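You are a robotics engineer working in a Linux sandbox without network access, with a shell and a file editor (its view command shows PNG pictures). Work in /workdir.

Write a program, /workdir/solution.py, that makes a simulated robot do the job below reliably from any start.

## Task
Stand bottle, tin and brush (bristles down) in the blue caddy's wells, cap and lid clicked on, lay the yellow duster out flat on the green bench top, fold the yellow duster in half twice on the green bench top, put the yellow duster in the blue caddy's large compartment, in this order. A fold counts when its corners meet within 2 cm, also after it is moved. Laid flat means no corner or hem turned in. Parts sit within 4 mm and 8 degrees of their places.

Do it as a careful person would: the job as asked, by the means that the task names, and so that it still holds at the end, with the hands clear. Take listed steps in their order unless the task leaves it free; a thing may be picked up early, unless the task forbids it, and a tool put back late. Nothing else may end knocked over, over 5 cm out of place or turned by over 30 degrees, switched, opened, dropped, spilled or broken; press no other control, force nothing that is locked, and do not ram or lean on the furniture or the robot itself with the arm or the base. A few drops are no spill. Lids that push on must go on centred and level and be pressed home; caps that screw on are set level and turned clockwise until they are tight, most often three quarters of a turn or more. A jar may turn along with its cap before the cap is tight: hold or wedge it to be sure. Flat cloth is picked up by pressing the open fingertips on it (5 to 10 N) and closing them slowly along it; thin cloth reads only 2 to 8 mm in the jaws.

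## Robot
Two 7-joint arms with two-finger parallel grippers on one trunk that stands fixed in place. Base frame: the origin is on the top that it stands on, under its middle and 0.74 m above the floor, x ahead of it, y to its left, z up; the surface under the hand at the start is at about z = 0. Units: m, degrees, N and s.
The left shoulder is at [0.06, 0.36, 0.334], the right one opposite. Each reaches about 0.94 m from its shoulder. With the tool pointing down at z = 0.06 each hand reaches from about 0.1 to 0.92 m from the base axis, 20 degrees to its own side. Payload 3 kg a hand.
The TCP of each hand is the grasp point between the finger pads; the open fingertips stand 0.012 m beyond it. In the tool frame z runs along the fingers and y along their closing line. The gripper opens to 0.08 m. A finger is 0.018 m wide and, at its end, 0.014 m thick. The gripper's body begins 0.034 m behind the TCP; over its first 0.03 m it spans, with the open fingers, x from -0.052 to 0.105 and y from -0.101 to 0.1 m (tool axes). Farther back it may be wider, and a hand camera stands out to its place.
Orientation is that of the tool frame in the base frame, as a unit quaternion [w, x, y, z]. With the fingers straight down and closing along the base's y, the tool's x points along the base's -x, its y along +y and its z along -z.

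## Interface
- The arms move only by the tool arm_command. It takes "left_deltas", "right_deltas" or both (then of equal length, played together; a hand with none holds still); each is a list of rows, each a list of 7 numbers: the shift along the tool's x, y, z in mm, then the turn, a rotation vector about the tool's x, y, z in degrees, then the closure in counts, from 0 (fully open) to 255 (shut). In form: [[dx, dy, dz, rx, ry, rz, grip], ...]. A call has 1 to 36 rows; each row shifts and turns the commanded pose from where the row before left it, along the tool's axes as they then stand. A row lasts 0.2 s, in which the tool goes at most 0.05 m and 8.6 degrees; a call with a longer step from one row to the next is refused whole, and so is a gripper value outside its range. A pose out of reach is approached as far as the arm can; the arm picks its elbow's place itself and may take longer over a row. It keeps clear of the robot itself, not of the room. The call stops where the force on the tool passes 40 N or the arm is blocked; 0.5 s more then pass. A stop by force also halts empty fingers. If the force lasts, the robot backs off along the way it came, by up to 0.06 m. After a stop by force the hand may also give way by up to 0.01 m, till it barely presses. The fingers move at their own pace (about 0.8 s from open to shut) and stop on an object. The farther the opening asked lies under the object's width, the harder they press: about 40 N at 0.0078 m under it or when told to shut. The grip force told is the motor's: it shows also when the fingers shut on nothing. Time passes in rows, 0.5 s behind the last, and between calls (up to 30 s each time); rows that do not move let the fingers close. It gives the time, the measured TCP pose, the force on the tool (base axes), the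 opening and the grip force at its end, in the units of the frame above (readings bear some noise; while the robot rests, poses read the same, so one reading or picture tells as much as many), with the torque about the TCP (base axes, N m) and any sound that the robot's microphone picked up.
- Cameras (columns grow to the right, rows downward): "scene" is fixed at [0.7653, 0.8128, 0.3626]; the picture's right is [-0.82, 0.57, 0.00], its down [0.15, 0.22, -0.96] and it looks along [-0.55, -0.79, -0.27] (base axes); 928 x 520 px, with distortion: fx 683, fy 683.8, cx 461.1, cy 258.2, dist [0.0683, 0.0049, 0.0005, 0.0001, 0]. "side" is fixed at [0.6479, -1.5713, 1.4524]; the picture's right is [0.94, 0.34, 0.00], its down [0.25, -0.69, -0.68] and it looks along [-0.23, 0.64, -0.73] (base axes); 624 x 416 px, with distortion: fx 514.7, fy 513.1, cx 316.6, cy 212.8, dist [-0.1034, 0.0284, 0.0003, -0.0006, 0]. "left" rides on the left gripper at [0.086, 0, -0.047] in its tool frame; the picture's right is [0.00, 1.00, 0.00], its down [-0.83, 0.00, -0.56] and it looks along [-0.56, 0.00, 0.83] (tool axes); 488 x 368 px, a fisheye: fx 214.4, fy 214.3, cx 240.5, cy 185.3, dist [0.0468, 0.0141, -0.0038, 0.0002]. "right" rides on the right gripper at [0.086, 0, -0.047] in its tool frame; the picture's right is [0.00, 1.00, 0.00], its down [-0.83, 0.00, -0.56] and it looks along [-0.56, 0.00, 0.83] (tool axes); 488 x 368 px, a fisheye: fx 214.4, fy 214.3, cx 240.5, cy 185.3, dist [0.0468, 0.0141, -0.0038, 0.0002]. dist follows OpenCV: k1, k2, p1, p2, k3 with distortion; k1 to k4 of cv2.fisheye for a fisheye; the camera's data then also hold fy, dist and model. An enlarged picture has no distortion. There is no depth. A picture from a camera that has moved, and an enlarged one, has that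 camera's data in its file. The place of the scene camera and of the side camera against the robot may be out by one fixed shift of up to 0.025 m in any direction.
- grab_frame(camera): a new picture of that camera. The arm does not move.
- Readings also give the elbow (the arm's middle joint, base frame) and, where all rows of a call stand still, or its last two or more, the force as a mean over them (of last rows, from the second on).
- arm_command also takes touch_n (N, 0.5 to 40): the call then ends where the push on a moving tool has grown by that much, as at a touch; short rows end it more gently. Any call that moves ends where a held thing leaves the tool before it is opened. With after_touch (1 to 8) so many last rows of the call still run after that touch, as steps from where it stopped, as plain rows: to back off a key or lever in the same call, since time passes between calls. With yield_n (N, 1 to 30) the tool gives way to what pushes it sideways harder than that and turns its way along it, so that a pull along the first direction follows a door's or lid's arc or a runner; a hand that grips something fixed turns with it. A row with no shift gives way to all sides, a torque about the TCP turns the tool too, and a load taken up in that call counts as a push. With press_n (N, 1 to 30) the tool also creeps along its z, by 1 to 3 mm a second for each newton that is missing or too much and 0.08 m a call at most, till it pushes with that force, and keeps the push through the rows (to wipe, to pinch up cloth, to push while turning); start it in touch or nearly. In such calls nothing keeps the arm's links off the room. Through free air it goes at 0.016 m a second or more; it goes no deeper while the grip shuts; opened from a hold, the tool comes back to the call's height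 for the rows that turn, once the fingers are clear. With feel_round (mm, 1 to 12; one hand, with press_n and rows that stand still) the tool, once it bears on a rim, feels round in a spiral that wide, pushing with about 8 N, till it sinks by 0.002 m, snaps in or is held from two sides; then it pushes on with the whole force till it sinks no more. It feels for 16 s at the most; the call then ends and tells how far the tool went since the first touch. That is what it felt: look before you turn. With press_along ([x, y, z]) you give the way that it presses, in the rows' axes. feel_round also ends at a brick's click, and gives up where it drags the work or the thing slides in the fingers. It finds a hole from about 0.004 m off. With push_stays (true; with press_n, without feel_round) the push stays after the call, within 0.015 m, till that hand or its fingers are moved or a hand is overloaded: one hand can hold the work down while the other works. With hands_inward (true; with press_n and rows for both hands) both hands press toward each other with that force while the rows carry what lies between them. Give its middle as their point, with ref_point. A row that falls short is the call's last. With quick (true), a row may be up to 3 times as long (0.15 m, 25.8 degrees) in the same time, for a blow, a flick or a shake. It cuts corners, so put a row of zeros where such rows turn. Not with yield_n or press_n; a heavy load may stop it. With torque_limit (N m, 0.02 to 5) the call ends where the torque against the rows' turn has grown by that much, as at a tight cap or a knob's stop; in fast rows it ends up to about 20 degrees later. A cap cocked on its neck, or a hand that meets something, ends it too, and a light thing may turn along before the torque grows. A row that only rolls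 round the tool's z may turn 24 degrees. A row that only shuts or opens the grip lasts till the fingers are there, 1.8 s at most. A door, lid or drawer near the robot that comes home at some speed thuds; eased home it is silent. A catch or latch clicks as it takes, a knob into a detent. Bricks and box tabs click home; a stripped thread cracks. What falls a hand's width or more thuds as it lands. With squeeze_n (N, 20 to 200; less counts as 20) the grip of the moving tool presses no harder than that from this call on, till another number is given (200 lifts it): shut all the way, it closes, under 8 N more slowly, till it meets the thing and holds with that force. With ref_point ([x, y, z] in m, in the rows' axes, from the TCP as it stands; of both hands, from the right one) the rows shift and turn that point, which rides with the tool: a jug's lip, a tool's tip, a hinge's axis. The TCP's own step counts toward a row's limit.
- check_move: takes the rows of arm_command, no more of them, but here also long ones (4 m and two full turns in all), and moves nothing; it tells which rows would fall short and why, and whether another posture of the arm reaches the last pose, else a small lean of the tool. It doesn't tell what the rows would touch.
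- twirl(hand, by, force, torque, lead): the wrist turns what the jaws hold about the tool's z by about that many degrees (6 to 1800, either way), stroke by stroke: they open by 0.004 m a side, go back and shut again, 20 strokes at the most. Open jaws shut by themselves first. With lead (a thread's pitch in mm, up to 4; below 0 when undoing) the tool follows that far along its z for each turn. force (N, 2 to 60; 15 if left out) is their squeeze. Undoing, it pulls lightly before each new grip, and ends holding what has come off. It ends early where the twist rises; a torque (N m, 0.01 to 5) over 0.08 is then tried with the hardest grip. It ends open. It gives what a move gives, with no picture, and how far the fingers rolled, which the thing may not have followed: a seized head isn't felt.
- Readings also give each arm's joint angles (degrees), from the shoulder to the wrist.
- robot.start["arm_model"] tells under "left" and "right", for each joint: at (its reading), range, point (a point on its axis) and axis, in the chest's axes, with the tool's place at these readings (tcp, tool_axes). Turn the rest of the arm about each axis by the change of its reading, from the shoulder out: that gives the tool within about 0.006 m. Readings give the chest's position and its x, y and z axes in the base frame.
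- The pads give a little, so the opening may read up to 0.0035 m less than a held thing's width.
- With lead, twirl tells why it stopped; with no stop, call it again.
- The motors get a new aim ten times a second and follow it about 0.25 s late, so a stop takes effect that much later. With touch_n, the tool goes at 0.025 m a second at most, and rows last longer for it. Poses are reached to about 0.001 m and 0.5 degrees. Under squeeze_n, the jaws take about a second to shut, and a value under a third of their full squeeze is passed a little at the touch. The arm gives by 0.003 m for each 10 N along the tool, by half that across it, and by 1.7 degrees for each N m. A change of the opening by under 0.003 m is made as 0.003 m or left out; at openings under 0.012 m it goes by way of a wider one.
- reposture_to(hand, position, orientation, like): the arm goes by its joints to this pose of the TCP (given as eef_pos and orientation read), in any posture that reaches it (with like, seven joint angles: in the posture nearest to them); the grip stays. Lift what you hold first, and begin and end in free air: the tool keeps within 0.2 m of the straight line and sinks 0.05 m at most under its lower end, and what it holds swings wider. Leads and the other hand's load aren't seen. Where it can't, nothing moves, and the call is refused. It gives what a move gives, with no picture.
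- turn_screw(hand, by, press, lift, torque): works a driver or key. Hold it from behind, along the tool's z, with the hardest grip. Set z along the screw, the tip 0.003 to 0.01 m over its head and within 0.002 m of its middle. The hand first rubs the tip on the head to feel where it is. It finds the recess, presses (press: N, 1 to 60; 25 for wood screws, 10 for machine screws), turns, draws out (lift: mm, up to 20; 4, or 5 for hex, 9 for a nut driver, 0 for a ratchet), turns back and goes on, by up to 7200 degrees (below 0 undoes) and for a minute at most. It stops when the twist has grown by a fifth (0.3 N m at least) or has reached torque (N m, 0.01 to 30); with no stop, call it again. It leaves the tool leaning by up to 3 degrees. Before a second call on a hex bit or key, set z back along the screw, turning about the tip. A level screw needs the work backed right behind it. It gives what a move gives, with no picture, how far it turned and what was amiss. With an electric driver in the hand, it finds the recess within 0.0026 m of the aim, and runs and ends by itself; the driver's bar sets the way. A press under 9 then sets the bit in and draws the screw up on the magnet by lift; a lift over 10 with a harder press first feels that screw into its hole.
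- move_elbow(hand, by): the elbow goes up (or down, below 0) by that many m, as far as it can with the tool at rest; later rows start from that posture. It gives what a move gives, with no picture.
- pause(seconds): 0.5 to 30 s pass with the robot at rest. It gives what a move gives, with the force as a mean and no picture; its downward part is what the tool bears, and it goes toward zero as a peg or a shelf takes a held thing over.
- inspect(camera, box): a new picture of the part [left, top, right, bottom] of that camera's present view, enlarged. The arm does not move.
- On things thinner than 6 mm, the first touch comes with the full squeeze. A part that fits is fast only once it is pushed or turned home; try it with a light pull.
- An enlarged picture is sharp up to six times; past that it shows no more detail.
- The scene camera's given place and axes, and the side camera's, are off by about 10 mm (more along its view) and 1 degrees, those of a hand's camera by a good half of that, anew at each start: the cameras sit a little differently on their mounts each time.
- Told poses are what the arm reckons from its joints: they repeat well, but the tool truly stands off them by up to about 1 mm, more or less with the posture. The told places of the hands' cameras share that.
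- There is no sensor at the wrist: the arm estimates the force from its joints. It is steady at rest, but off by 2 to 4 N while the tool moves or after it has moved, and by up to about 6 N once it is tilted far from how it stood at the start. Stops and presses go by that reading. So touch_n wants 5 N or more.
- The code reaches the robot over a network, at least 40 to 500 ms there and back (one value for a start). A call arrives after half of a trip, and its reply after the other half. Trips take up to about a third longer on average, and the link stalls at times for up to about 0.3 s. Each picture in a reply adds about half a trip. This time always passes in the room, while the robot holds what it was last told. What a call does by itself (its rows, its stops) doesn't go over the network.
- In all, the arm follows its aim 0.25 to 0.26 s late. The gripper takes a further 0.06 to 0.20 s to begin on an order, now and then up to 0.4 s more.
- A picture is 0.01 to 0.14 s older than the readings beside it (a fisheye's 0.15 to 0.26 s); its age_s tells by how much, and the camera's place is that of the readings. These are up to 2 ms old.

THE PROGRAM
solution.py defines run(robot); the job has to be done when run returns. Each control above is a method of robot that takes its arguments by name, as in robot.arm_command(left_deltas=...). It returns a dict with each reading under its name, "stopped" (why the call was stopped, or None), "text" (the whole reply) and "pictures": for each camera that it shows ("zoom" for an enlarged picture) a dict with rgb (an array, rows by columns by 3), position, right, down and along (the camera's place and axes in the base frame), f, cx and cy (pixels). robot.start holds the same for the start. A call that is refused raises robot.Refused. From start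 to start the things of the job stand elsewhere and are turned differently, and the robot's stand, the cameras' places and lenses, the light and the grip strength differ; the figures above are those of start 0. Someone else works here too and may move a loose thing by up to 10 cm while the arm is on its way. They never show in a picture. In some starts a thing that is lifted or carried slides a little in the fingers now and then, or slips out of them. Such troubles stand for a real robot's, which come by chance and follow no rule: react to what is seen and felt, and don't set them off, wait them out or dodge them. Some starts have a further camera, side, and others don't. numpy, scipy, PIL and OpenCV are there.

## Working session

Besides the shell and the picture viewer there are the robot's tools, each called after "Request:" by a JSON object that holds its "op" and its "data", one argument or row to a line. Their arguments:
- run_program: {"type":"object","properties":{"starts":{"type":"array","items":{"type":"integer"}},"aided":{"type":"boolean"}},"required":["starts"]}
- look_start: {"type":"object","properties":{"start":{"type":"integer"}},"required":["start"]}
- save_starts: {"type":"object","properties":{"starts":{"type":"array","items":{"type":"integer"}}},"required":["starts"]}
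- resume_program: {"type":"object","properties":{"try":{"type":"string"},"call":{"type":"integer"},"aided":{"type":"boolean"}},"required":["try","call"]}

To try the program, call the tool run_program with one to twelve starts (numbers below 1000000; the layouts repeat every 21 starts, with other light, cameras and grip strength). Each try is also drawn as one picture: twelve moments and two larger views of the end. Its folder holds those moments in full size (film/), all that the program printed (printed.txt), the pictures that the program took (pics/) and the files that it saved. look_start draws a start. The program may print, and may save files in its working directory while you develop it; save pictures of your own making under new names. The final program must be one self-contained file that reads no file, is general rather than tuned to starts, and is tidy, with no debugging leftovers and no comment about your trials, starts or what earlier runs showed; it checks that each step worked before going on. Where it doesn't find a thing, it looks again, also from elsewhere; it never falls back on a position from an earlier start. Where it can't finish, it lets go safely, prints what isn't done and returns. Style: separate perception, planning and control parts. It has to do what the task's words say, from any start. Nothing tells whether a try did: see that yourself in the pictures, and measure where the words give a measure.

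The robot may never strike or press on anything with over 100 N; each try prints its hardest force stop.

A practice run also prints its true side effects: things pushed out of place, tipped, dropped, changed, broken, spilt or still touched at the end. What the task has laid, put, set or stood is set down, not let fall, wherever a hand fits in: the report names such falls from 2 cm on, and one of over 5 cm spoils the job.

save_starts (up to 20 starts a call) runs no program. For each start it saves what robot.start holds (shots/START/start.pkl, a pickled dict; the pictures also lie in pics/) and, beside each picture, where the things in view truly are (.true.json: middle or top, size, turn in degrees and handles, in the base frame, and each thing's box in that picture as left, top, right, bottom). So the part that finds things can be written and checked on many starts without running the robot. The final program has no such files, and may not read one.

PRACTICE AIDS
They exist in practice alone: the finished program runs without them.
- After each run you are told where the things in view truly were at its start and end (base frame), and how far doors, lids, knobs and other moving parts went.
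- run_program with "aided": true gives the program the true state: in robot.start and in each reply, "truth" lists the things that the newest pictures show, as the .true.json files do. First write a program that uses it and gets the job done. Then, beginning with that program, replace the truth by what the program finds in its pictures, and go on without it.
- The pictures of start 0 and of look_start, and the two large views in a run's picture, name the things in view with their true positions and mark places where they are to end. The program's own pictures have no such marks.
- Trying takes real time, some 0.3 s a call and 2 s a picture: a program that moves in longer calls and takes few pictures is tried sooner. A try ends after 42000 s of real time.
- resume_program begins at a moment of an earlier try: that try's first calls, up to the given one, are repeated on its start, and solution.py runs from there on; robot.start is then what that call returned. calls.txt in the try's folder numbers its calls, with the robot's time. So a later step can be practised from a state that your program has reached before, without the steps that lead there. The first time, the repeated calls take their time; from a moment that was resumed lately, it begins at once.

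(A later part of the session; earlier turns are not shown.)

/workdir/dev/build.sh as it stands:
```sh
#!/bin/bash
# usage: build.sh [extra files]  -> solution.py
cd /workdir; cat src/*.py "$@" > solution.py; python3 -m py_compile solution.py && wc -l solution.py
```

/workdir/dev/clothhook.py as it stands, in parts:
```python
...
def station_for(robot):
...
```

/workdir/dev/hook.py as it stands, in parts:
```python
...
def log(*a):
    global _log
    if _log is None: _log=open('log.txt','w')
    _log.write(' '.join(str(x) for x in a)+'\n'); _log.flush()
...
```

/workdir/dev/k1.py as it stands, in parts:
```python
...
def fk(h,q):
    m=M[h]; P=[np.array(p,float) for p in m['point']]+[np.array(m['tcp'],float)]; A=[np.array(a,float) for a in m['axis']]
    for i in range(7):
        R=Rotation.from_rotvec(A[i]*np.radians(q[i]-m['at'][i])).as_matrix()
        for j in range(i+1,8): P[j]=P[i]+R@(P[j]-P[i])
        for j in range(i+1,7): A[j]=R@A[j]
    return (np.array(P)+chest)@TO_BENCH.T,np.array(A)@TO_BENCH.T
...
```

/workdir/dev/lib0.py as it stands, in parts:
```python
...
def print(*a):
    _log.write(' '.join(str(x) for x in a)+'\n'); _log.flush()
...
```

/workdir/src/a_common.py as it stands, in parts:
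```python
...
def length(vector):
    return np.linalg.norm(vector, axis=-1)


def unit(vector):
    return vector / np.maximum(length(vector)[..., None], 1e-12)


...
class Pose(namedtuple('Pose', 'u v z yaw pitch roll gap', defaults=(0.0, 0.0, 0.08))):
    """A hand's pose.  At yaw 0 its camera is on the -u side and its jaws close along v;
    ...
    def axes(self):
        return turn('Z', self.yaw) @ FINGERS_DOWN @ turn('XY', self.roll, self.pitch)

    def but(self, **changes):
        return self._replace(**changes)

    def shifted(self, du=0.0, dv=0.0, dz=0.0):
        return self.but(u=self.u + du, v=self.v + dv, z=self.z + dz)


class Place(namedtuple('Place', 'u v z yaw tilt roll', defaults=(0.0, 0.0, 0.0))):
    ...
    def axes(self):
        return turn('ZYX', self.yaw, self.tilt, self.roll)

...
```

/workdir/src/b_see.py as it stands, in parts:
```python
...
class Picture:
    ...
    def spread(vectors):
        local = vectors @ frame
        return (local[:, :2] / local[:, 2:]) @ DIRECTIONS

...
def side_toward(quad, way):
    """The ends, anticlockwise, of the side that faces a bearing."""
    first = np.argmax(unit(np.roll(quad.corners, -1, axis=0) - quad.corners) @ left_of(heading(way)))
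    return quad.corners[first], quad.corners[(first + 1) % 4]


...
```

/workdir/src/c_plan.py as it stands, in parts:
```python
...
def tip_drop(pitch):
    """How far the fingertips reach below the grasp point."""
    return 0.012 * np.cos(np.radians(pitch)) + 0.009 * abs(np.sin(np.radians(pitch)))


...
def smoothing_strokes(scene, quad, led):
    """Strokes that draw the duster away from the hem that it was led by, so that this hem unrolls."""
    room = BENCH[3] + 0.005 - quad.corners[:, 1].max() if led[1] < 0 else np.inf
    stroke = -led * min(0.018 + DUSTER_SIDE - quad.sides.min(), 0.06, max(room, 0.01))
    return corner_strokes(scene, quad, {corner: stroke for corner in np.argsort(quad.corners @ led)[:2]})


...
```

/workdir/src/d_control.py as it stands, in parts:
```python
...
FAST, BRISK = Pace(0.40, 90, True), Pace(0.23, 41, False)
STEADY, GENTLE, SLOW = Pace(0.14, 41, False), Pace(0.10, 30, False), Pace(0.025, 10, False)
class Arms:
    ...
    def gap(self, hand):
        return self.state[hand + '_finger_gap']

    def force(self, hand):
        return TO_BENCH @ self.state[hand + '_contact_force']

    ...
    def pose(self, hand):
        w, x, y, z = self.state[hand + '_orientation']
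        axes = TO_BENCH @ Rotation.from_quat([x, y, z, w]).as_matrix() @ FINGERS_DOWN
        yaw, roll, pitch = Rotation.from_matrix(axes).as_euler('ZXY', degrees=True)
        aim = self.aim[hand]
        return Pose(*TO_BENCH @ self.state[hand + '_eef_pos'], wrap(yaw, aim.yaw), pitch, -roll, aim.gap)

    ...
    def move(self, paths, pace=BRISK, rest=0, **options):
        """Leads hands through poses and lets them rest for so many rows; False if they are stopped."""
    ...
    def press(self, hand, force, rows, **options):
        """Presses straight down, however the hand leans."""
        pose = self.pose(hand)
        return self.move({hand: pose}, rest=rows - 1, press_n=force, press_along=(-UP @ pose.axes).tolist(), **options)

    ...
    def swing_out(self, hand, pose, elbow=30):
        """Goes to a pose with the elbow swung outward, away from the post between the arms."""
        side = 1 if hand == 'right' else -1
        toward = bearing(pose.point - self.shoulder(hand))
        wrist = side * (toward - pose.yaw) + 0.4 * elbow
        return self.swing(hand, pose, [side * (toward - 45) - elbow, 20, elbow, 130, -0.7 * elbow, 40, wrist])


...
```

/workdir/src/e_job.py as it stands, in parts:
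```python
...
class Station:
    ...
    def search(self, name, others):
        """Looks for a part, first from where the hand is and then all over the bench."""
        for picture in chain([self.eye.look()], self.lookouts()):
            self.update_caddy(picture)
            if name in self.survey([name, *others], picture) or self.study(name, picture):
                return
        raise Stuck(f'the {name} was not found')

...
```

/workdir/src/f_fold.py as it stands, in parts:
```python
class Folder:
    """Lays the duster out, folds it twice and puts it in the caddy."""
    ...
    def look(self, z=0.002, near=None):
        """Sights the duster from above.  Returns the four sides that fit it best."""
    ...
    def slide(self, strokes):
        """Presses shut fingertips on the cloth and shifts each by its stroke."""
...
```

```bash
cd /workdir && grep -h -m1 "passed its limit" runs/094_start30/calls.txt | cut -c1-700; for d in runs/094*; do grep -B2 "passed its limit" $d/log.txt | awk -v d=${d: -2} '/ l \[/{l=$0} / r \[/{r=$0} /STOP/{print d, $5, ($6 ~ /left/ ? l : r)}' | sed 's/ w[0-9]* / /' | cut -c1-160; done
```

```text
30 10   #22 t36.0 r [0.3318 0.1585 0.0138] [107.2   9.7  -0.1] F [-1.  0.  2.] gap 0.0149 gf 0 q [ 62  22 -17 152  12  17 -29]
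30 5   #52 t106.1 r [0.3231 0.1573 0.0154] [95.2 10.1  0.1] F [-1.  1.  2.] gap 0.0317 gf 0 q [ 55  20 -11 152   8  18 -14]
33 6   #47 t95.5 l [0.1727 0.2198 0.0145] [ 1.9  0.  -0. ] F [0. 1. 1.] gap 0.0258 gf 0 q [ 24  25  22 150 -53  11  52]
34 8   #46 t77.2 r [0.3218 0.1206 0.014 ] [92.9  0.1 -0. ] F [ 1. -1. 12.] gap 0.0083 gf 0 q [ 164  -28 -141  155  -81   18   52]
35 9   #19 t30.7 r [0.33   0.1644 0.0685] [106.4  15.5   0.3] F [ 1. -2.  1.] gap 0.05 gf 0 q [ 65  12 -22 150  -1  33 -18]
35 1   #49 t96.3 r [0.3766 0.1035 0.0157] [173.6  14.9   0.5] F [-1.  1.  2.] gap 0.0028 gf 11 q [ 67  22 -38 159 -64   2 -34]
36 1   #23 t32.7 r [0.3314 0.1594 0.0135] [106.5   9.7  -0. ] F [ 0. -1.  2.] gap 0.002 gf 39 q [ 57  21 -13 152   6  17 -24]
36 5   #41 t71.0 r [0.3181 0.1153 0.0153] [93.6  0.1  0.3] F [-2. -0.  2.] gap 0.0308 gf 0 q [ 164  -27 -141  156  -82   17   53]
37 6   #46 t73.9 r [0.3186 0.1196 0.0154] [92.8  9.7  0.2] F [ 0. -2.  2.] gap 0.0254 gf 0 q [ 66  18 -18 158  22  15 -21]
37 5   #47 t76.8 r [0.3188 0.12   0.0153] [92.9  9.4  0.1] F [-2. -1.  1.] gap 0.0191 gf 2 q [ 65  18 -17 158  22  14 -22]
37 4   #48 t78.5 r [0.3184 0.1194 0.0161] [92.9  9.2  0.1] F [ 1. -0. -0.] gap 0.0172 gf 0 q [ 65  18 -17 158  22  14 -22]
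38 9   #19 t29.5 r [0.328  0.165  0.0649] [106.3  15.6   0.2] F [ 2. -1. -1.] gap 0.05 gf 0 q [ 66  13 -22 150   0  33 -18]
38 9   #42 t79.9 l [0.1628 0.1734 0.016 ] [-6.7  9.9 -0.7] F [ 0. -1. -0.] gap 0.0236 gf 0 q [ 28  25  28 147 -30  24  32]
38 1   #44 t82.9 l [0.1636 0.1732 0.0148] [-6.7  9.7 -1. ] F [-0.  1.  4.] gap 0.0044 gf 0 q [ 29  26  27 146 -31  24  33]
38 4   #63 t116.0 l [0.1674 0.2469 0.0146] [-9.3  0.  -0. ] F [1. 0. 0.] gap 0.035 gf 0 q [ 24  23  18 152 -50   9  36]
```

```bash
cd /workdir && sed -n 1,3p runs/094_start37/calls.txt | cut -c1-300; grep -n "^4[3-9] \|^5[01] " runs/094_start37/calls.txt | cut -c1-420; ls runs/094_start37; grep -A40 "^>> fold_once" runs/094_start37/log.txt | grep -v "T duster" | cut -c1-170 | head -30
```

```text
1 2.8 s reposture_to
2 4.8 s arm_command
3 4.9 s grab_frame
43:43 69.8 s arm_command
44:44 69.9 s grab_frame
45:45 71.2 s arm_command
46:46 73.9 s arm_command
47:47 76.8 s arm_command
48:48 78.5 s arm_command
49:49 79.8 s arm_command
50:50 85.4 s arm_command
51:51 89.8 s arm_command
calls.txt
film
film.png
log.txt
pics
printed.txt
solution.py
>> fold_once (., ([[0.1761 0.09  ] [0.4691 0.1063] [0.4548 0.3963] [0.1619 0.3808]], [0.2934 0.2904 0.2933 0.2911], 0.0045))
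>> take (., {right:(0.3186, 0.1191, 0.0174, 92.8107, 10, 0.0000, 0.0400), left:(0.3064, 0.3676, 0.0174, -87.1893, 10, 0.0000, 0.0400)})
  #43 t69.8 w459 l [0.3071 0.3685 0.0593] [-86.9  10.1   0.3] F [-1. -0. -2.] gap 0.0398 gf 0 q [ 16  27  21 129 -41  30 -61]
  #43 t69.8 w459 r [0.3194 0.1191 0.0594] [92.7  9.8 -0.2] F [-0. -2.  1.] gap 0.0398 gf 0 q [ 73   8 -28 161   9  22 -13]
  #44 grab_frame
   = duster_is_gone [] False
  #45 t71.2 w465 l [0.3065 0.3674 0.0181] [-87.3   9.7  -0.2] F [ 1.  1. -0.] gap 0.0398 gf 0 q [ 18  33  17 127 -46  26 -57]
  #45 t71.2 w465 r [0.3186 0.1196 0.0171] [92.9 10.2  0.3] F [-1. -2.  2.] gap 0.0398 gf 0 q [ 66  18 -19 158  21  16 -21]
  #46 t73.9 w491 l [0.3075 0.368  0.0154] [-87.5  10.   -0.3] F [ 3. -0. -1.] gap 0.0277 gf 0 q [ 19  34  16 127 -47  26 -56]
  #46 t73.9 w491 r [0.3186 0.1196 0.0154] [92.8  9.7  0.2] F [ 0. -2.  2.] gap 0.0254 gf 0 q [ 66  18 -18 158  22  15 -21]
     STOP stopped in row 6 (right hand): the force on the tool passed its limit at 40 N (the readings are from
  #47 t76.8 w522 l [0.3089 0.369  0.0152] [-87.4   9.7  -0.2] F [ 1.  0. -1.] gap 0.0211 gf 0 q [ 19  34  17 127 -46  26 -57]
  #47 t76.8 w522 r [0.3188 0.12   0.0153] [92.9  9.4  0.1] F [-2. -1.  1.] gap 0.0191 gf 2 q [ 65  18 -17 158  22  14 -22]
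     STOP stopped in row 5 (right hand): the force on the tool passed its limit at 40 N (the readings are from
  #48 t78.5 w538 l [0.3099 0.369  0.0153] [-87.5   9.7  -0.1] F [-1. -0.  1.] gap 0.0172 gf 0 q [ 18  34  17 126 -46  26 -57]
  #48 t78.5 w538 r [0.3184 0.1194 0.0161] [92.9  9.2  0.1] F [ 1. -0. -0.] gap 0.0172 gf 0 q [ 65  18 -17 158  22  14 -22]
     STOP stopped in row 4 (right hand): the force on the tool passed its limit at 40 N (the readings are from
  #49 t79.8 w551 l [0.3096 0.3688 0.0158] [-87.5   9.7  -0.1] F [ 1. -1. -0.] gap 0.0023 gf 24 q [ 18  34  17 127 -46  26 -57]
  #49 t79.8 w551 r [0.3183 0.1195 0.0163] [92.9  9.2  0.2] F [-0. -1.  0.] gap 0.002 gf 19 q [ 65  18 -17 158  22  14 -22]
<< take  True
  #50 t85.4 w610 l [0.1921 0.0861 0.1704] [-0.5 -0.4 25. ] F [ 1. -1. -2.] gap 0.0023 gf 23 q [ 26  -1  44 148  50  31 -19]
  #50 t85.4 w610 r [0.4453 0.0854 0.1688] [179.8   0.1 -24.9] F [-2. -2.  0.] gap 0.002 gf 18 q [ 80 -13 -58 151 -22  62 -95]
  #51 t89.8 w655 l [0.1918 0.3289 0.0268] [ 0.7  0.5 25.1] F [ 1. -1. -0.] gap 0.0023 gf 23 q [ 10  23  25 146  41  23 -50]
  #51 t89.8 w655 r [0.4439 0.3288 0.026 ] [179.9  -0.1 -25.2] F [ 1. -2.  1.] gap 0.002 gf 18 q [  64   50  -36  101   25   64 -119]
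  #52 t91.6 w666 l [0.1915 0.3482 0.0673] [ 0.7  0.5 25.1] F [ 1. -2. -3.] gap 0.0343 gf 0 q [  8  15  24 148  39  30 -48]
  #52 t91.6 w666 r [0.4444 0.3484 0.067 ] [179.9  -0.1 -25.3] F [-1. -2.  1.] gap 0.0339 gf 0 q [  65   49  -39   97   24   70 -118]
<< fold_once  True
  #53 t94.0 w672 l [0.1    0.5394 0.2204] [-35.2  -0.2  -0.1] F [ 1.  1. -2.] gap 0.08 gf 0 q [ -4 -17  12 155   5  41 -77]
  #53 t94.0 w672 r [0.2724 0.2893 0.3263] [133.   19.8   0.1] F [ 0. -1.  2.] gap 0.0796 gf 0 q [116   4 -65 115  -8  79 -35]
  #54 t96.6 w678 swing r [0.2711 0.291  0.326 ] [132.6  20.    0.2] F [-1. -4. -0.] gap 0.0796 gf 0 q [ 66   2 -14 114 -11  80 -32]
```

```bash
cd /workdir
cat > dev/x51.py <<'E'
# which pinch settings give 40 N stops near the base
def run(robot):
    try:
        r,st=station_for(robot); f=Folder(st); A=f.arms; A.swing_out('left',f.ASIDE,10)
        f.look(); f.spread(f.lays.spreads[0],0); q=f.look(); f.slide(smoothing_strokes(f.scene,q,f.led)); q=f.look()
        a,b=side_toward(q,-90); res={}
        V=[(7,4,10,0),(4,4,10,0),(7,2,10,0),(7,8,10,0),(7,4,20,0),(7,4,10,1),(7,4,10,2)]
        first=True
        for rep in range(5):
            for j,v in enumerate(V):
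                F,n,p,mode=v; c=a+(b-a)*(.3+.4*((rep*7+j)*.381%1))+(0,.022)
                g=Pose(*c,.004+tip_drop(p),90,p,0,.04)
                if first: A.move({'right':[g.but(z=.14),g.but(z=.05)]},FAST); first=False
                A.move({'right':[g.but(z=.03),g.shifted(dz=.002),g]},GENTLE)
                h=A.pose('right'); close=[h.but(gap=x).shifted(.0003*(i%2)) for i,x in enumerate(np.linspace(.04,.015,n+1))][1:]
                if mode==1:
                    A.press('right',F,3); h=A.pose('right'); f0=A.force('right')[2]
                    ok=A.move({'right':[x.but(z=h.z+.0002) for x in close]})
                else: ok=A.move({'right':[h]*3+close},press_n=F,**({'squeeze_n':20} if mode==2 else {}))
                s=str(A.state['stopped']); res.setdefault(v,[]).append('%s/%d'%(s[15:17].strip() if '40 N' in s else '-',A.force('right')[2]))
                h=A.pose('right'); A.move({'right':[h.but(z=.03,gap=A.gap('right')),h.but(z=.032,gap=.04)]},GENTLE,**({'squeeze_n':200} if mode==2 else {}))
        for v in V: print(v,res[v])
    except Exception: log(traceback.format_exc()); print('crash')
E
bash dev/build.sh dev/hook.py dev/clothhook.py dev/x51.py
```

```text
1970 solution.py
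```

Request:
{"op": "run_program", "data": {
  "starts": [31,37],
  "aided": true
}}

```text
start 31: the program ran to its end; ended at 305 s after 148 calls; force stops 4, the hardest at 40 N; side effects: none; picture: runs/095_start31/film.png
truly, at the start (base frame, m): spray bottle middle [0.02, 0.147, 0.051], turned 135.0 degrees; polish tin middle [0.105, 0.183, 0.025], turned 135.0 degrees; grille brush middle [0.208, 0.286, 0.025], turned 135.0 degrees; teal cap middle [0.078, 0.104, 0.02], turned 135.0 degrees; red lid middle [0.161, 0.239, 0.014], turned 135.0 degrees; yellow duster middle [0.354, -0.015, 0.019], its own corners [[0.332, -0.123, 0.001], [0.287, -0.022, 0.001], [0.302, -0.011, 0.013], [0.46, -0.025, 0.001]], 25% lying open; green bench top top [0.248, -0.177, 0.0], turned 135.0 degrees; blue caddy's large compartment top [0.636, -0.24, 0.004], turned 135.0 degrees; blue caddy middle [0.608, -0.269, 0.013], turned 135.0 degrees
truly, at the end (base frame, m): spray bottle middle [0.02, 0.147, 0.051], turned 135.0 degrees; polish tin middle [0.105, 0.183, 0.025], turned 135.0 degrees; grille brush middle [0.208, 0.286, 0.025], turned 135.0 degrees; teal cap middle [0.078, 0.104, 0.02], turned 135.0 degrees; red lid middle [0.161, 0.239, 0.014], turned 135.0 degrees; yellow duster middle [0.379, -0.069, 0.003], its own corners [[0.572, -0.067, 0.001], [0.345, -0.244, 0.001], [0.207, -0.128, 0.001], [0.357, 0.121, 0.001]], 80% lying open; green bench top top [0.248, -0.177, 0.0], turned 135.0 degrees; blue caddy's large compartment top [0.636, -0.24, 0.004], turned 135.0 degrees; panel kit board middle [0.405, -0.238, -0.186], turned 135.0 degrees; blue caddy middle [0.608, -0.269, 0.013], turned 135.0 degrees; controller kit board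 middle [0.202, -0.442, -0.186], turned 135.0 degrees; care kit board middle [0.126, 0.204, 0.004], turned 135.0 degrees; repair board middle [0.437, -0.27, -0.362], turned 135.0 degrees
(7, 4, 10, 0) ['-/4', '-/4', '-/10', '-/4', '-/5']
(4, 4, 10, 0) ['-/5', '-/5', '-/3', '-/3', '-/3']
(7, 2, 10, 0) ['4/1', '-/6', '-/2', '-/10', '-/5']
(7, 8, 10, 0) ['10/3', '-/7', '-/4', '-/16', '-/8']
(7, 4, 20, 0) ['-/10', '-/6', '-/4', '-/7', '-/8']
(7, 4, 10, 1) ['-/4', '-/5', '4/4', '-/4', '-/3']
(7, 4, 10, 2) ['-/5', '-/6', '-/7', '-/9', '-/8']

start 37: the program ran to its end; ended at 276 s after 148 calls; force stops 19, the hardest at 40 N; side effects: none; picture: runs/095_start37/film.png
truly, at the start (base frame, m): spray bottle middle [0.029, 0.181, 0.051], turned 127.0 degrees; polish tin middle [0.118, 0.205, 0.025], turned 127.0 degrees; grille brush middle [0.235, 0.292, 0.025], turned 127.0 degrees; teal cap middle [0.08, 0.131, 0.02], turned 127.0 degrees; red lid middle [0.182, 0.253, 0.014], turned 127.0 degrees; yellow duster middle [0.354, -0.015, 0.019], its own corners [[0.332, -0.123, 0.001], [0.287, -0.022, 0.001], [0.302, -0.011, 0.013], [0.46, -0.025, 0.001]], 25% lying open; green bench top top [0.248, -0.177, 0.0], turned 135.0 degrees; blue caddy's large compartment top [0.636, -0.24, 0.004], turned 135.0 degrees; blue caddy middle [0.608, -0.269, 0.013], turned 135.0 degrees
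truly, at the end (base frame, m): spray bottle middle [0.029, 0.181, 0.051], turned 127.0 degrees; polish tin middle [0.118, 0.205, 0.025], turned 127.0 degrees; grille brush middle [0.235, 0.292, 0.025], turned 127.0 degrees; teal cap middle [0.08, 0.131, 0.02], turned 127.0 degrees; red lid middle [0.182, 0.253, 0.014], turned 127.0 degrees; yellow duster middle [0.377, -0.077, 0.004], its own corners [[0.572, -0.075, 0.001], [0.332, -0.235, 0.001], [0.201, -0.136, 0.001], [0.35, 0.114, 0.001]], 79% lying open; green bench top top [0.248, -0.177, 0.0], turned 135.0 degrees; blue caddy's large compartment top [0.636, -0.24, 0.004], turned 135.0 degrees; panel kit board middle [0.405, -0.238, -0.186], turned 135.0 degrees; blue caddy middle [0.608, -0.269, 0.013], turned 135.0 degrees; controller kit board middle [0.202, -0.442, -0.186], turned 135.0 degrees; release cover middle [0.458, -0.263, -0.329], turned 135.0 degrees; release body middle [0.437, -0.242, -0.33], turned 135.0 degrees; care kit board middle [0.142, 0.223, 0.004], turned 127.0 degrees; red scrap tray middle [0.25, -0.083, -0.348], turned 135.0 degrees; repair board middle [0.437, -0.27, -0.362], turned 135.0 degrees
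(7, 4, 10, 0) ['4/1', '-/7', '6/2', '4/0', '-/7']
(4, 4, 10, 0) ['-/2', '-/0', '-/4', '4/2', '7/2']
(7, 2, 10, 0) ['5/2', '5/2', '4/1', '5/0', '5/1']
(7, 8, 10, 0) ['5/1', '5/2', '8/1', '6/1', '7/2']
(7, 4, 20, 0) ['-/7', '-/8', '-/7', '-/6', '-/11']
(7, 4, 10, 1) ['-/3', '-/0', '-/2', '-/5', '-/3']
(7, 4, 10, 2) ['7/3', '7/1', '-/2', '-/29', '-/8']
```

```bash
cd /workdir && cat > dev/k3.py <<'E'
from k1 import *
import glob
def jac(h,q):
    P,A=fk(h,q); return np.vstack([np.cross(A,P[7]-P[:7]).T,A.T])
def amp(h,q):
    J=jac(h,q); W=np.linalg.pinv(J.T); M=np.diag([1.5,1.5,1,1,.2,.2,.15])
    return np.linalg.svd(W[:3])[1][0], 1/(J@np.linalg.inv(M)@J.T)[2,2]
rows=[]
for f in sorted(glob.glob('/workdir/runs/0[6-9]*/log.txt')):
    t=open(f).read().split('\n')
    for i,a in enumerate(t):
        m=re.match(r'  #(\d+) t\S+ w\d+ ([lr]) \[(.*?)\] \[(.*?)\] F .* gap (\S+) gf (\d+) q \[(.*)\]',a)
        if not m: continue
        p=[float(x) for x in m[3].split()]; g=float(m[5]); h='left' if m[2]=='l' else 'right'
        stop=any('passed its limit' in x and h in x for x in t[i+1:i+3] if 'STOP' in x)
        if p[2]<.0185 and int(m[6])<3 and (.011<g<.0165 or stop and g>.01):
            q=[float(x) for x in m[7].split()]; rows.append((*amp(h,q),q[5],q[3],float(m[4].split()[1]),stop,f.split('/')[3],h[0]))
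R=np.array([r[:6] for r in rows],float); print(len(R),R[:,5].sum())
for c,name in ((0,'amp'),(1,'mass'),(2,'q6'),(3,'q4')):
    o=np.argsort(R[:,c]); print(name,[('%.1f-%.1f'%(R[s[0],c],R[s[-1],c]),int(R[s,5].sum()),len(s)) for s in np.array_split(o,9)])
for r in rows:
    if r[5] and '095' not in r[6]: print(np.round(r[:5],1),r[6:])
print([ (np.round(r[:5],1).tolist()) for r in rows if '095_start37' in r[6]][2:9])
E
cd dev; python k3.py
```

```text
315 52.0
amp [('4.3-4.5', 0, 35), ('4.6-4.9', 0, 35), ('4.9-5.3', 0, 35), ('5.3-5.6', 6, 35), ('5.6-6.0', 8, 35), ('6.0-6.6', 5, 35), ('6.6-7.0', 9, 35), ('7.0-7.9', 10, 35), ('8.0-19.8', 14, 35)]
mass [('2.2-3.2', 0, 35), ('3.2-3.7', 0, 35), ('3.7-4.8', 0, 35), ('4.8-6.2', 1, 35), ('6.3-7.5', 5, 35), ('7.5-8.5', 4, 35), ('8.5-9.0', 14, 35), ('9.0-9.5', 18, 35), ('9.5-14.5', 10, 35)]
q6 [('-2.0-14.0', 14, 35), ('14.0-15.0', 17, 35), ('15.0-16.0', 7, 35), ('16.0-18.0', 4, 35), ('18.0-19.0', 1, 35), ('19.0-22.0', 3, 35), ('22.0-26.0', 6, 35), ('26.0-30.0', 0, 35), ('31.0-67.0', 0, 35)]
q4 [('94.0-121.0', 0, 35), ('122.0-131.0', 0, 35), ('132.0-140.0', 0, 35), ('141.0-145.0', 2, 35), ('145.0-150.0', 4, 35), ('150.0-152.0', 3, 35), ('153.0-157.0', 9, 35), ('157.0-158.0', 12, 35), ('158.0-160.0', 22, 35)]
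[  9.5  11.3  23.  153.    9.6] ('060_start12', 'r')
[  7.2   7.6  24.  146.    9.9] ('061_start12', 'l')
[ 18.3  11.9  -1.  158.   14.5] ('061_start13', 'r')
[  8.5   9.5  20.  153.    9.8] ('068_start14', 'l')
[  8.3   9.5  20.  153.   10. ] ('068_start14', 'l')
[  6.9   7.5  26.  144.   10.1] ('076_start4', 'l')
[  7.   10.8  24.  154.   14.7] ('093_start25', 'r')
[  7.1   8.5  16.  155.    9.7] ('093_start25', 'r')
[  6.8   6.2  20.  144.    5.1] ('093_start26', 'l')
[  7.7   9.3   9.  157.   15. ] ('093_start26', 'r')
[  5.8   8.7  14.  155.   15.1] ('093_start27', 'r')
[  5.8   8.7  14.  155.   14.9] ('093_start27', 'r')
[  6.7   7.1  23.  146.   10. ] ('093_start28', 'l')
[  6.2   7.9  17.  152.    9.7] ('094_start30', 'r')
[  5.4   7.2  18.  152.   10.1] ('094_start30', 'r')
[ 10.8   6.6  11.  150.    0. ] ('094_start33', 'l')
[ 12.   11.7  17.  156.    0.1] ('094_start36', 'r')
[  8.9   9.4  15.  158.    9.7] ('094_start37', 'r')
[  8.9   9.   14.  158.    9.4] ('094_start37', 'r')
[  8.9   9.   14.  158.    9.2] ('094_start37', 'r')
[  7.1   7.9  24.  147.    9.9] ('094_start38', 'l')
[ 11.5   6.6   9.  152.    0. ] ('094_start38', 'l')
[[8.2, 9.8, 14.0, 159.0, 9.6], [8.1, 9.3, 15.0, 158.0, 10.1], [7.9, 9.1, 15.0, 157.0, 9.8], [8.0, 9.8, 14.0, 159.0, 9.9], [5.9, 11.1, 29.0, 152.0, 19.8], [7.5, 9.1, 15.0, 157.0, 9.8], [7.7, 9.8, 14.0, 159.0, 9.5]]
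```

```bash
cd /workdir && cat > dev/k4.py <<'E'
from k1 import *
import glob
def segs(h,q,a,b):
    P,A=fk(h,q); n=A[5]*(1 if h=='right' else -1); s=np.linspace(0,1,12)[:,None]; f=unit(P[3]-P[4])
    bul=P[4]+a*n+s*b*f; wr=np.vstack([P[6]+(P[7]-P[6])*(-1.3+1.3*s),P[4]+0*s])
    return bul,wr
def gap(ql,qr,a,b):
    (bl,wl),(br,wr)=segs('left',ql,a,b),segs('right',qr,a,b); d=lambda x,y:length(x[:,None]-y[None]).min()
    return min(d(br,wl),d(bl,wr),d(bl,br))
P=[];Mt=[]
for f in sorted(glob.glob('/workdir/runs/0[6-9]*/log.txt')):
    t=open(f).read().split('\n')
    for a,b,c in zip(t,t[1:],t[2:]):
        if re.match(r'  #\d+ t\S+ w\d+ l ',a) and re.match(r'  #\d+ t\S+ w\d+ r ',b) and a.split()[0]==b.split()[0] and '060' not in f:
            q=[[float(x) for x in re.search(r'q \[(.*)\]',y).group(1).split()] for y in (a,b)]
            if length(fk('left',q[0])[0][7]-fk('right',q[1])[0][7])<.27: (Mt if 'other arm' in c else P).append((f.split('/')[3],a.split()[0],q))
if __name__=='__main__':
    print(len(P),len(Mt)); print(fk('right',Mt[-1][2][1])[1][5],fk('left',Mt[-1][2][0])[1][5])
    for a in(.06,.09,-.09):
        for b in(0,.12):
            print(a,b,(1000*np.array([gap(*m[2],a,b) for m in Mt])).round(),(1000*np.sort([gap(*m[2],a,b) for m in P])[[0,3,10,30]]).round())
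E
cd dev; python k4.py
```

```text
857 12
[-0.935  0.353  0.001] [ 0.249  0.968 -0.02 ]
0.06 0 [162. 156. 110. 139. 127. 115. 113. 119. 128. 118. 121. 119.] [104. 106. 109. 112.]
0.06 0.12 [162. 156. 110. 139. 127. 115. 113. 119. 128. 118. 121. 118.] [104. 106. 108. 112.]
0.09 0 [163. 157.  94.  96.  98.  91.  88.  94.  96.  90.  91.  89.] [85. 86. 89. 92.]
0.09 0.12 [163. 157.  94.  96.  98.  91.  88.  94.  96.  90.  91.  89.] [68. 80. 86. 91.]
-0.09 0 [198. 187. 231. 243. 275. 247. 239. 216. 244. 266. 271. 268.] [156. 169. 183. 195.]
-0.09 0.12 [198. 187. 231. 243. 275. 247. 239. 216. 244. 266. 271. 268.] [156. 169. 183. 195.]
```

```bash
cd /workdir && cat > dev/k5.py <<'E'
from k1 import *
from scipy.optimize import least_squares
def jac(h,q):
    P,A=fk(h,q); return np.vstack([np.cross(A,P[7]-P[:7]).T,A.T])
def amp(h,q):
    J=jac(h,q); W=np.linalg.pinv(J.T); M=np.diag([1.5,1.5,1,1,.2,.2,.15])
    return round(np.linalg.svd(W[:3])[1][0],1), round(1/(J@np.linalg.inv(M)@J.T)[2,2],1)
def ik(h,pose,q3):
    def full(x): return [x[0],x[1],q3,x[2],x[3],x[4],0]
    def res(x):
        P,A=fk(h,full(x)); return np.r_[P[7]-pose.point,.3*(unit(P[7]-P[6])-pose.axes[:,2])]
    return np.array(full(least_squares(res,[30-q3,28,140,-q3*.8,25]).x))
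if __name__=='__main__':
  for h,u,v,yaw in(('left',.185,.24,0),('left',.205,.24,0),('right',.329,.164,107)):
    for q3 in(0,15,30):
        print(h,u,q3,[(p,int(q[5]),*map(float,amp(h,q))) for p in(0,5,10,15,20) for q in [ik(h,Pose(u,v,.015,yaw,p),q3)]])
E
cd dev; python k5.py
```

```text
left 0.185 0 [(0, 5, 4.6, 5.3), (5, 13, 4.5, 5.7), (10, 20, 4.4, 6.2), (15, 28, 4.3, 6.5), (20, 35, 4.3, 6.8)]
left 0.185 15 [(0, 9, 9.4, 5.9), (5, 14, 6.6, 6.1), (10, 21, 5.3, 6.5), (15, 28, 4.8, 6.9), (20, 35, 4.6, 7.2)]
left 0.185 30 [(0, 15, 9.7, 6.9), (5, 19, 8.2, 7.2), (10, 25, 6.9, 7.6), (15, 31, 6.0, 8.1), (20, 37, 5.4, 8.4)]
left 0.205 0 [(0, 7, 4.5, 4.9), (5, 15, 4.4, 5.2), (10, 22, 4.3, 5.6), (15, 30, 4.3, 5.9), (20, 37, 4.4, 6.2)]
left 0.205 15 [(0, 10, 7.9, 5.3), (5, 16, 5.8, 5.6), (10, 23, 5.0, 5.9), (15, 30, 4.7, 6.3), (20, 37, 4.6, 6.5)]
left 0.205 30 [(0, 17, 8.6, 6.2), (5, 21, 7.3, 6.5), (10, 27, 6.2, 6.8), (15, 33, 5.6, 7.2), (20, 40, 5.2, 7.5)]
right 0.329 0 [(0, 2, 4.9, 5.9), (5, 10, 5.0, 6.4), (10, 18, 4.7, 6.9), (15, 25, 4.5, 7.4), (20, 32, 4.4, 7.8)]
right 0.329 15 [(0, 7, 11.8, 6.7), (5, 13, 8.6, 7.0), (10, 20, 6.8, 7.5), (15, 27, 5.7, 7.9), (20, 34, 5.0, 8.2)]
right 0.329 30 [(0, 14, 11.2, 7.9), (5, 19, 9.4, 8.4), (10, 25, 8.0, 8.9), (15, 31, 6.8, 9.3), (20, 38, 6.0, 9.5)]
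```

```bash
cd /workdir; wc -l src/*.py; cat dev/build.sh; cat src/a_common.py
```

```text
  175 src/a_common.py
  499 src/b_see.py
  496 src/c_plan.py
  160 src/d_control.py
  309 src/e_job.py
  188 src/f_fold.py
   15 src/g_run.py
 1842 total
#!/bin/bash
# usage: build.sh [extra files]  -> solution.py
cd /workdir; cat src/*.py "$@" > solution.py; python3 -m py_compile solution.py && wc -l solution.py
"""Packs the panel-care kit into its caddy, then lays out, folds and stows the duster.

Everything is reckoned in the bench frame: the base frame turned so that u runs along the
bench and v across it.  Lengths are in metres, angles in degrees.
"""
from collections import namedtuple
from itertools import chain, combinations, islice, product

import cv2
import numpy as np
from scipy.spatial import cKDTree
from scipy.spatial.transform import Rotation


# ======================================================================================
# Geometry and the shapes of things
# ======================================================================================

def turn(axes, *angles):
    """Rotation matrix of successive turns about the moving axes."""
    return Rotation.from_euler(axes, angles if len(angles) > 1 else angles[0], degrees=True).as_matrix()


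def heading(angle):
    return np.array([np.cos(np.radians(angle)), np.sin(np.radians(angle))])


def bearing(vector):
    return float(np.degrees(np.arctan2(vector[1], vector[0])))


def wrap(angle, about=0.0, period=360.0):
    """The equivalent of an angle that is nearest to another."""
    return about + (angle - about + period / 2) % period - period / 2


def length(vector):
    return np.linalg.norm(vector, axis=-1)


def unit(vector):
    return vector / np.maximum(length(vector)[..., None], 1e-12)


def angle_between(a, b):
    return float(np.degrees(np.arccos(np.clip(a @ b, -1, 1))))


def left_of(vector):
    """A level vector turned a quarter anticlockwise."""
    return vector @ [[0, 1], [-1, 0]]


def ring(radius, z, count=96):
    return np.column_stack([radius * heading(np.arange(count) * 360 / count).T, np.full(count, z)])


def corners(half_u, half_v, z):
    return np.array([[half_u, half_v, z], [-half_u, half_v, z], [-half_u, -half_v, z], [half_u, -half_v, z]])


def lathe(*profile):
    """Points of a round body, from (radius, height) pairs."""
    return np.vstack([ring(radius, z) for radius, z in profile])


UP = np.array([0.0, 0.0, 1.0])
TO_BENCH = turn('Z', 45)
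BENCH = (-0.29, 0.89, -0.34, 0.44)          # u and v limits of the bench top
HANDS = ('left', 'right')
FINGERS_DOWN = np.diag([-1.0, 1.0, -1.0])


def on_bench(point, margin=0.0):
    return BENCH[0] + margin < point[0] < BENCH[1] - margin and BENCH[2] + margin < point[1] < BENCH[3] - margin


class Pose(namedtuple('Pose', 'u v z yaw pitch roll gap', defaults=(0.0, 0.0, 0.08))):
    """A hand's pose.  At yaw 0 its camera is on the -u side and its jaws close along v;
    a positive pitch points the fingers toward the camera's side."""

    @property
    def point(self):
        return np.array(self[:3])

    @property
    def axes(self):
        return turn('Z', self.yaw) @ FINGERS_DOWN @ turn('XY', self.roll, self.pitch)

    def but(self, **changes):
        return self._replace(**changes)

    def shifted(self, du=0.0, dv=0.0, dz=0.0):
        return self.but(u=self.u + du, v=self.v + dv, z=self.z + dz)


class Place(namedtuple('Place', 'u v z yaw tilt roll', defaults=(0.0, 0.0, 0.0))):
    """Where a thing's own frame is: its foot's middle, and how it is turned."""

    @property
    def point(self):
        return np.array(self[:3])

    @property
    def axes(self):
        return turn('ZYX', self.yaw, self.tilt, self.roll)

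    def carry(self, points):
        return self.point + np.asarray(points) @ self.axes.T

    @property
    def up(self):
        return self.axes[:, 2]

    @property
    def upright(self):
        return self.tilt == 0 and self.roll == 0


CADDY_HALF, CADDY_FLOOR, CADDY_RIM = (0.110, 0.145), 0.004, 0.023
COMPARTMENT = (0.0, 0.040)                  # middle of the large compartment, in the caddy
COMPARTMENT_HALF = (0.106, 0.101)
BOARD_TOP = 0.008
DUSTER_SIDE = 0.296

# colour: the colour that a part is known by;  patch: points of the surface of that colour
# hull: points of the whole part;  width: across the jaws;  grip: height of the grasp point
# well: its place in the caddy;  seat: height of its foot there;  mouth: height where it enters
# host: the part that it clicks on to
Part = namedtuple('Part', 'colour patch hull width height grip well seat mouth host', defaults=(None,))

CAP_HULL = lathe((0.0125, 0.0), (0.0125, 0.0225))
LID_HULL = lathe((0.025, 0.0), (0.025, 0.0125))
BRUSH_BACK = np.vstack([corners(0.0335, 0.0095, 0.017), corners(0.035, 0.009, 0.019), corners(0.033, 0.011, 0.019),
                        corners(0.035, 0.009, 0.031), corners(0.033, 0.011, 0.031), corners(0.032, 0.008, 0.034)])
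PARTS = {
    'bottle': Part('teal', lathe((0.0169, 0.0295), (0.0169, 0.0552)),
                   lathe((0.017, 0.0), (0.017, 0.063), (0.0095, 0.079), (0.005, 0.086)),
                   0.034, 0.086, 0.052, (0.074, -0.103), CADDY_FLOOR, 0.026),
    'tin': Part('cream', ring(0.0205, 0.0338), lathe((0.024, 0.0), (0.024, 0.034)),
                0.048, 0.034, 0.036, (0.012, -0.103), CADDY_FLOOR, 0.018),
    'brush': Part('wood', BRUSH_BACK, np.vstack([BRUSH_BACK, corners(0.032, 0.009, 0.0)]),
                  0.022, 0.034, 0.034, (-0.062, -0.103), CADDY_FLOOR, 0.020),
    'cap': Part('teal', CAP_HULL, CAP_HULL, 0.026, 0.023, 0.0165, (0.074, -0.103), 0.0725, 0.090, 'bottle'),
    'lid': Part('red', LID_HULL, LID_HULL, 0.050, 0.013, 0.0160, (0.012, -0.103), 0.030, 0.038, 'tin'),
}


# The caddy's floor, its walls and partition, and the rims of its wells.
CADDY_PIECES = [corners(*CADDY_HALF, CADDY_FLOOR),
                *(corners(0.002, CADDY_HALF[1], CADDY_RIM) + (u, 0, 0) for u in (-0.108, 0.108)),
                *(corners(CADDY_HALF[0], 0.002, CADDY_RIM) + (0, v, 0) for v in (-0.143, -0.063, 0.143)),
                *(rim + (*PARTS[name].well, 0) for name, rim in (
                    ('bottle', ring(0.024, 0.026)), ('tin', ring(0.030, 0.018)), ('brush', corners(0.041, 0.017, 0.020))))]


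def seat_of(name, caddy):
    """The place where a part is to end."""
    return Place(*caddy.carry([*PARTS[name].well, PARTS[name].seat]), caddy.yaw)


def middle_of_part(name, place):
    return place.carry([0, 0, PARTS[name].height / 2])


def in_caddy(point, caddy, margin=0.0):
    return (np.abs((point - caddy.point) @ caddy.axes)[:2] < np.add(CADDY_HALF, margin)).all()


def is_plain(name, place, caddy):
    """Whether a part is in or on its well, or else so far from the caddy that it can't be leaning on it."""
    return (not in_caddy(place.point, caddy, 0.045)
            or place.upright and length((place.point - seat_of(name, caddy).point)[:2]) < 0.012)
```

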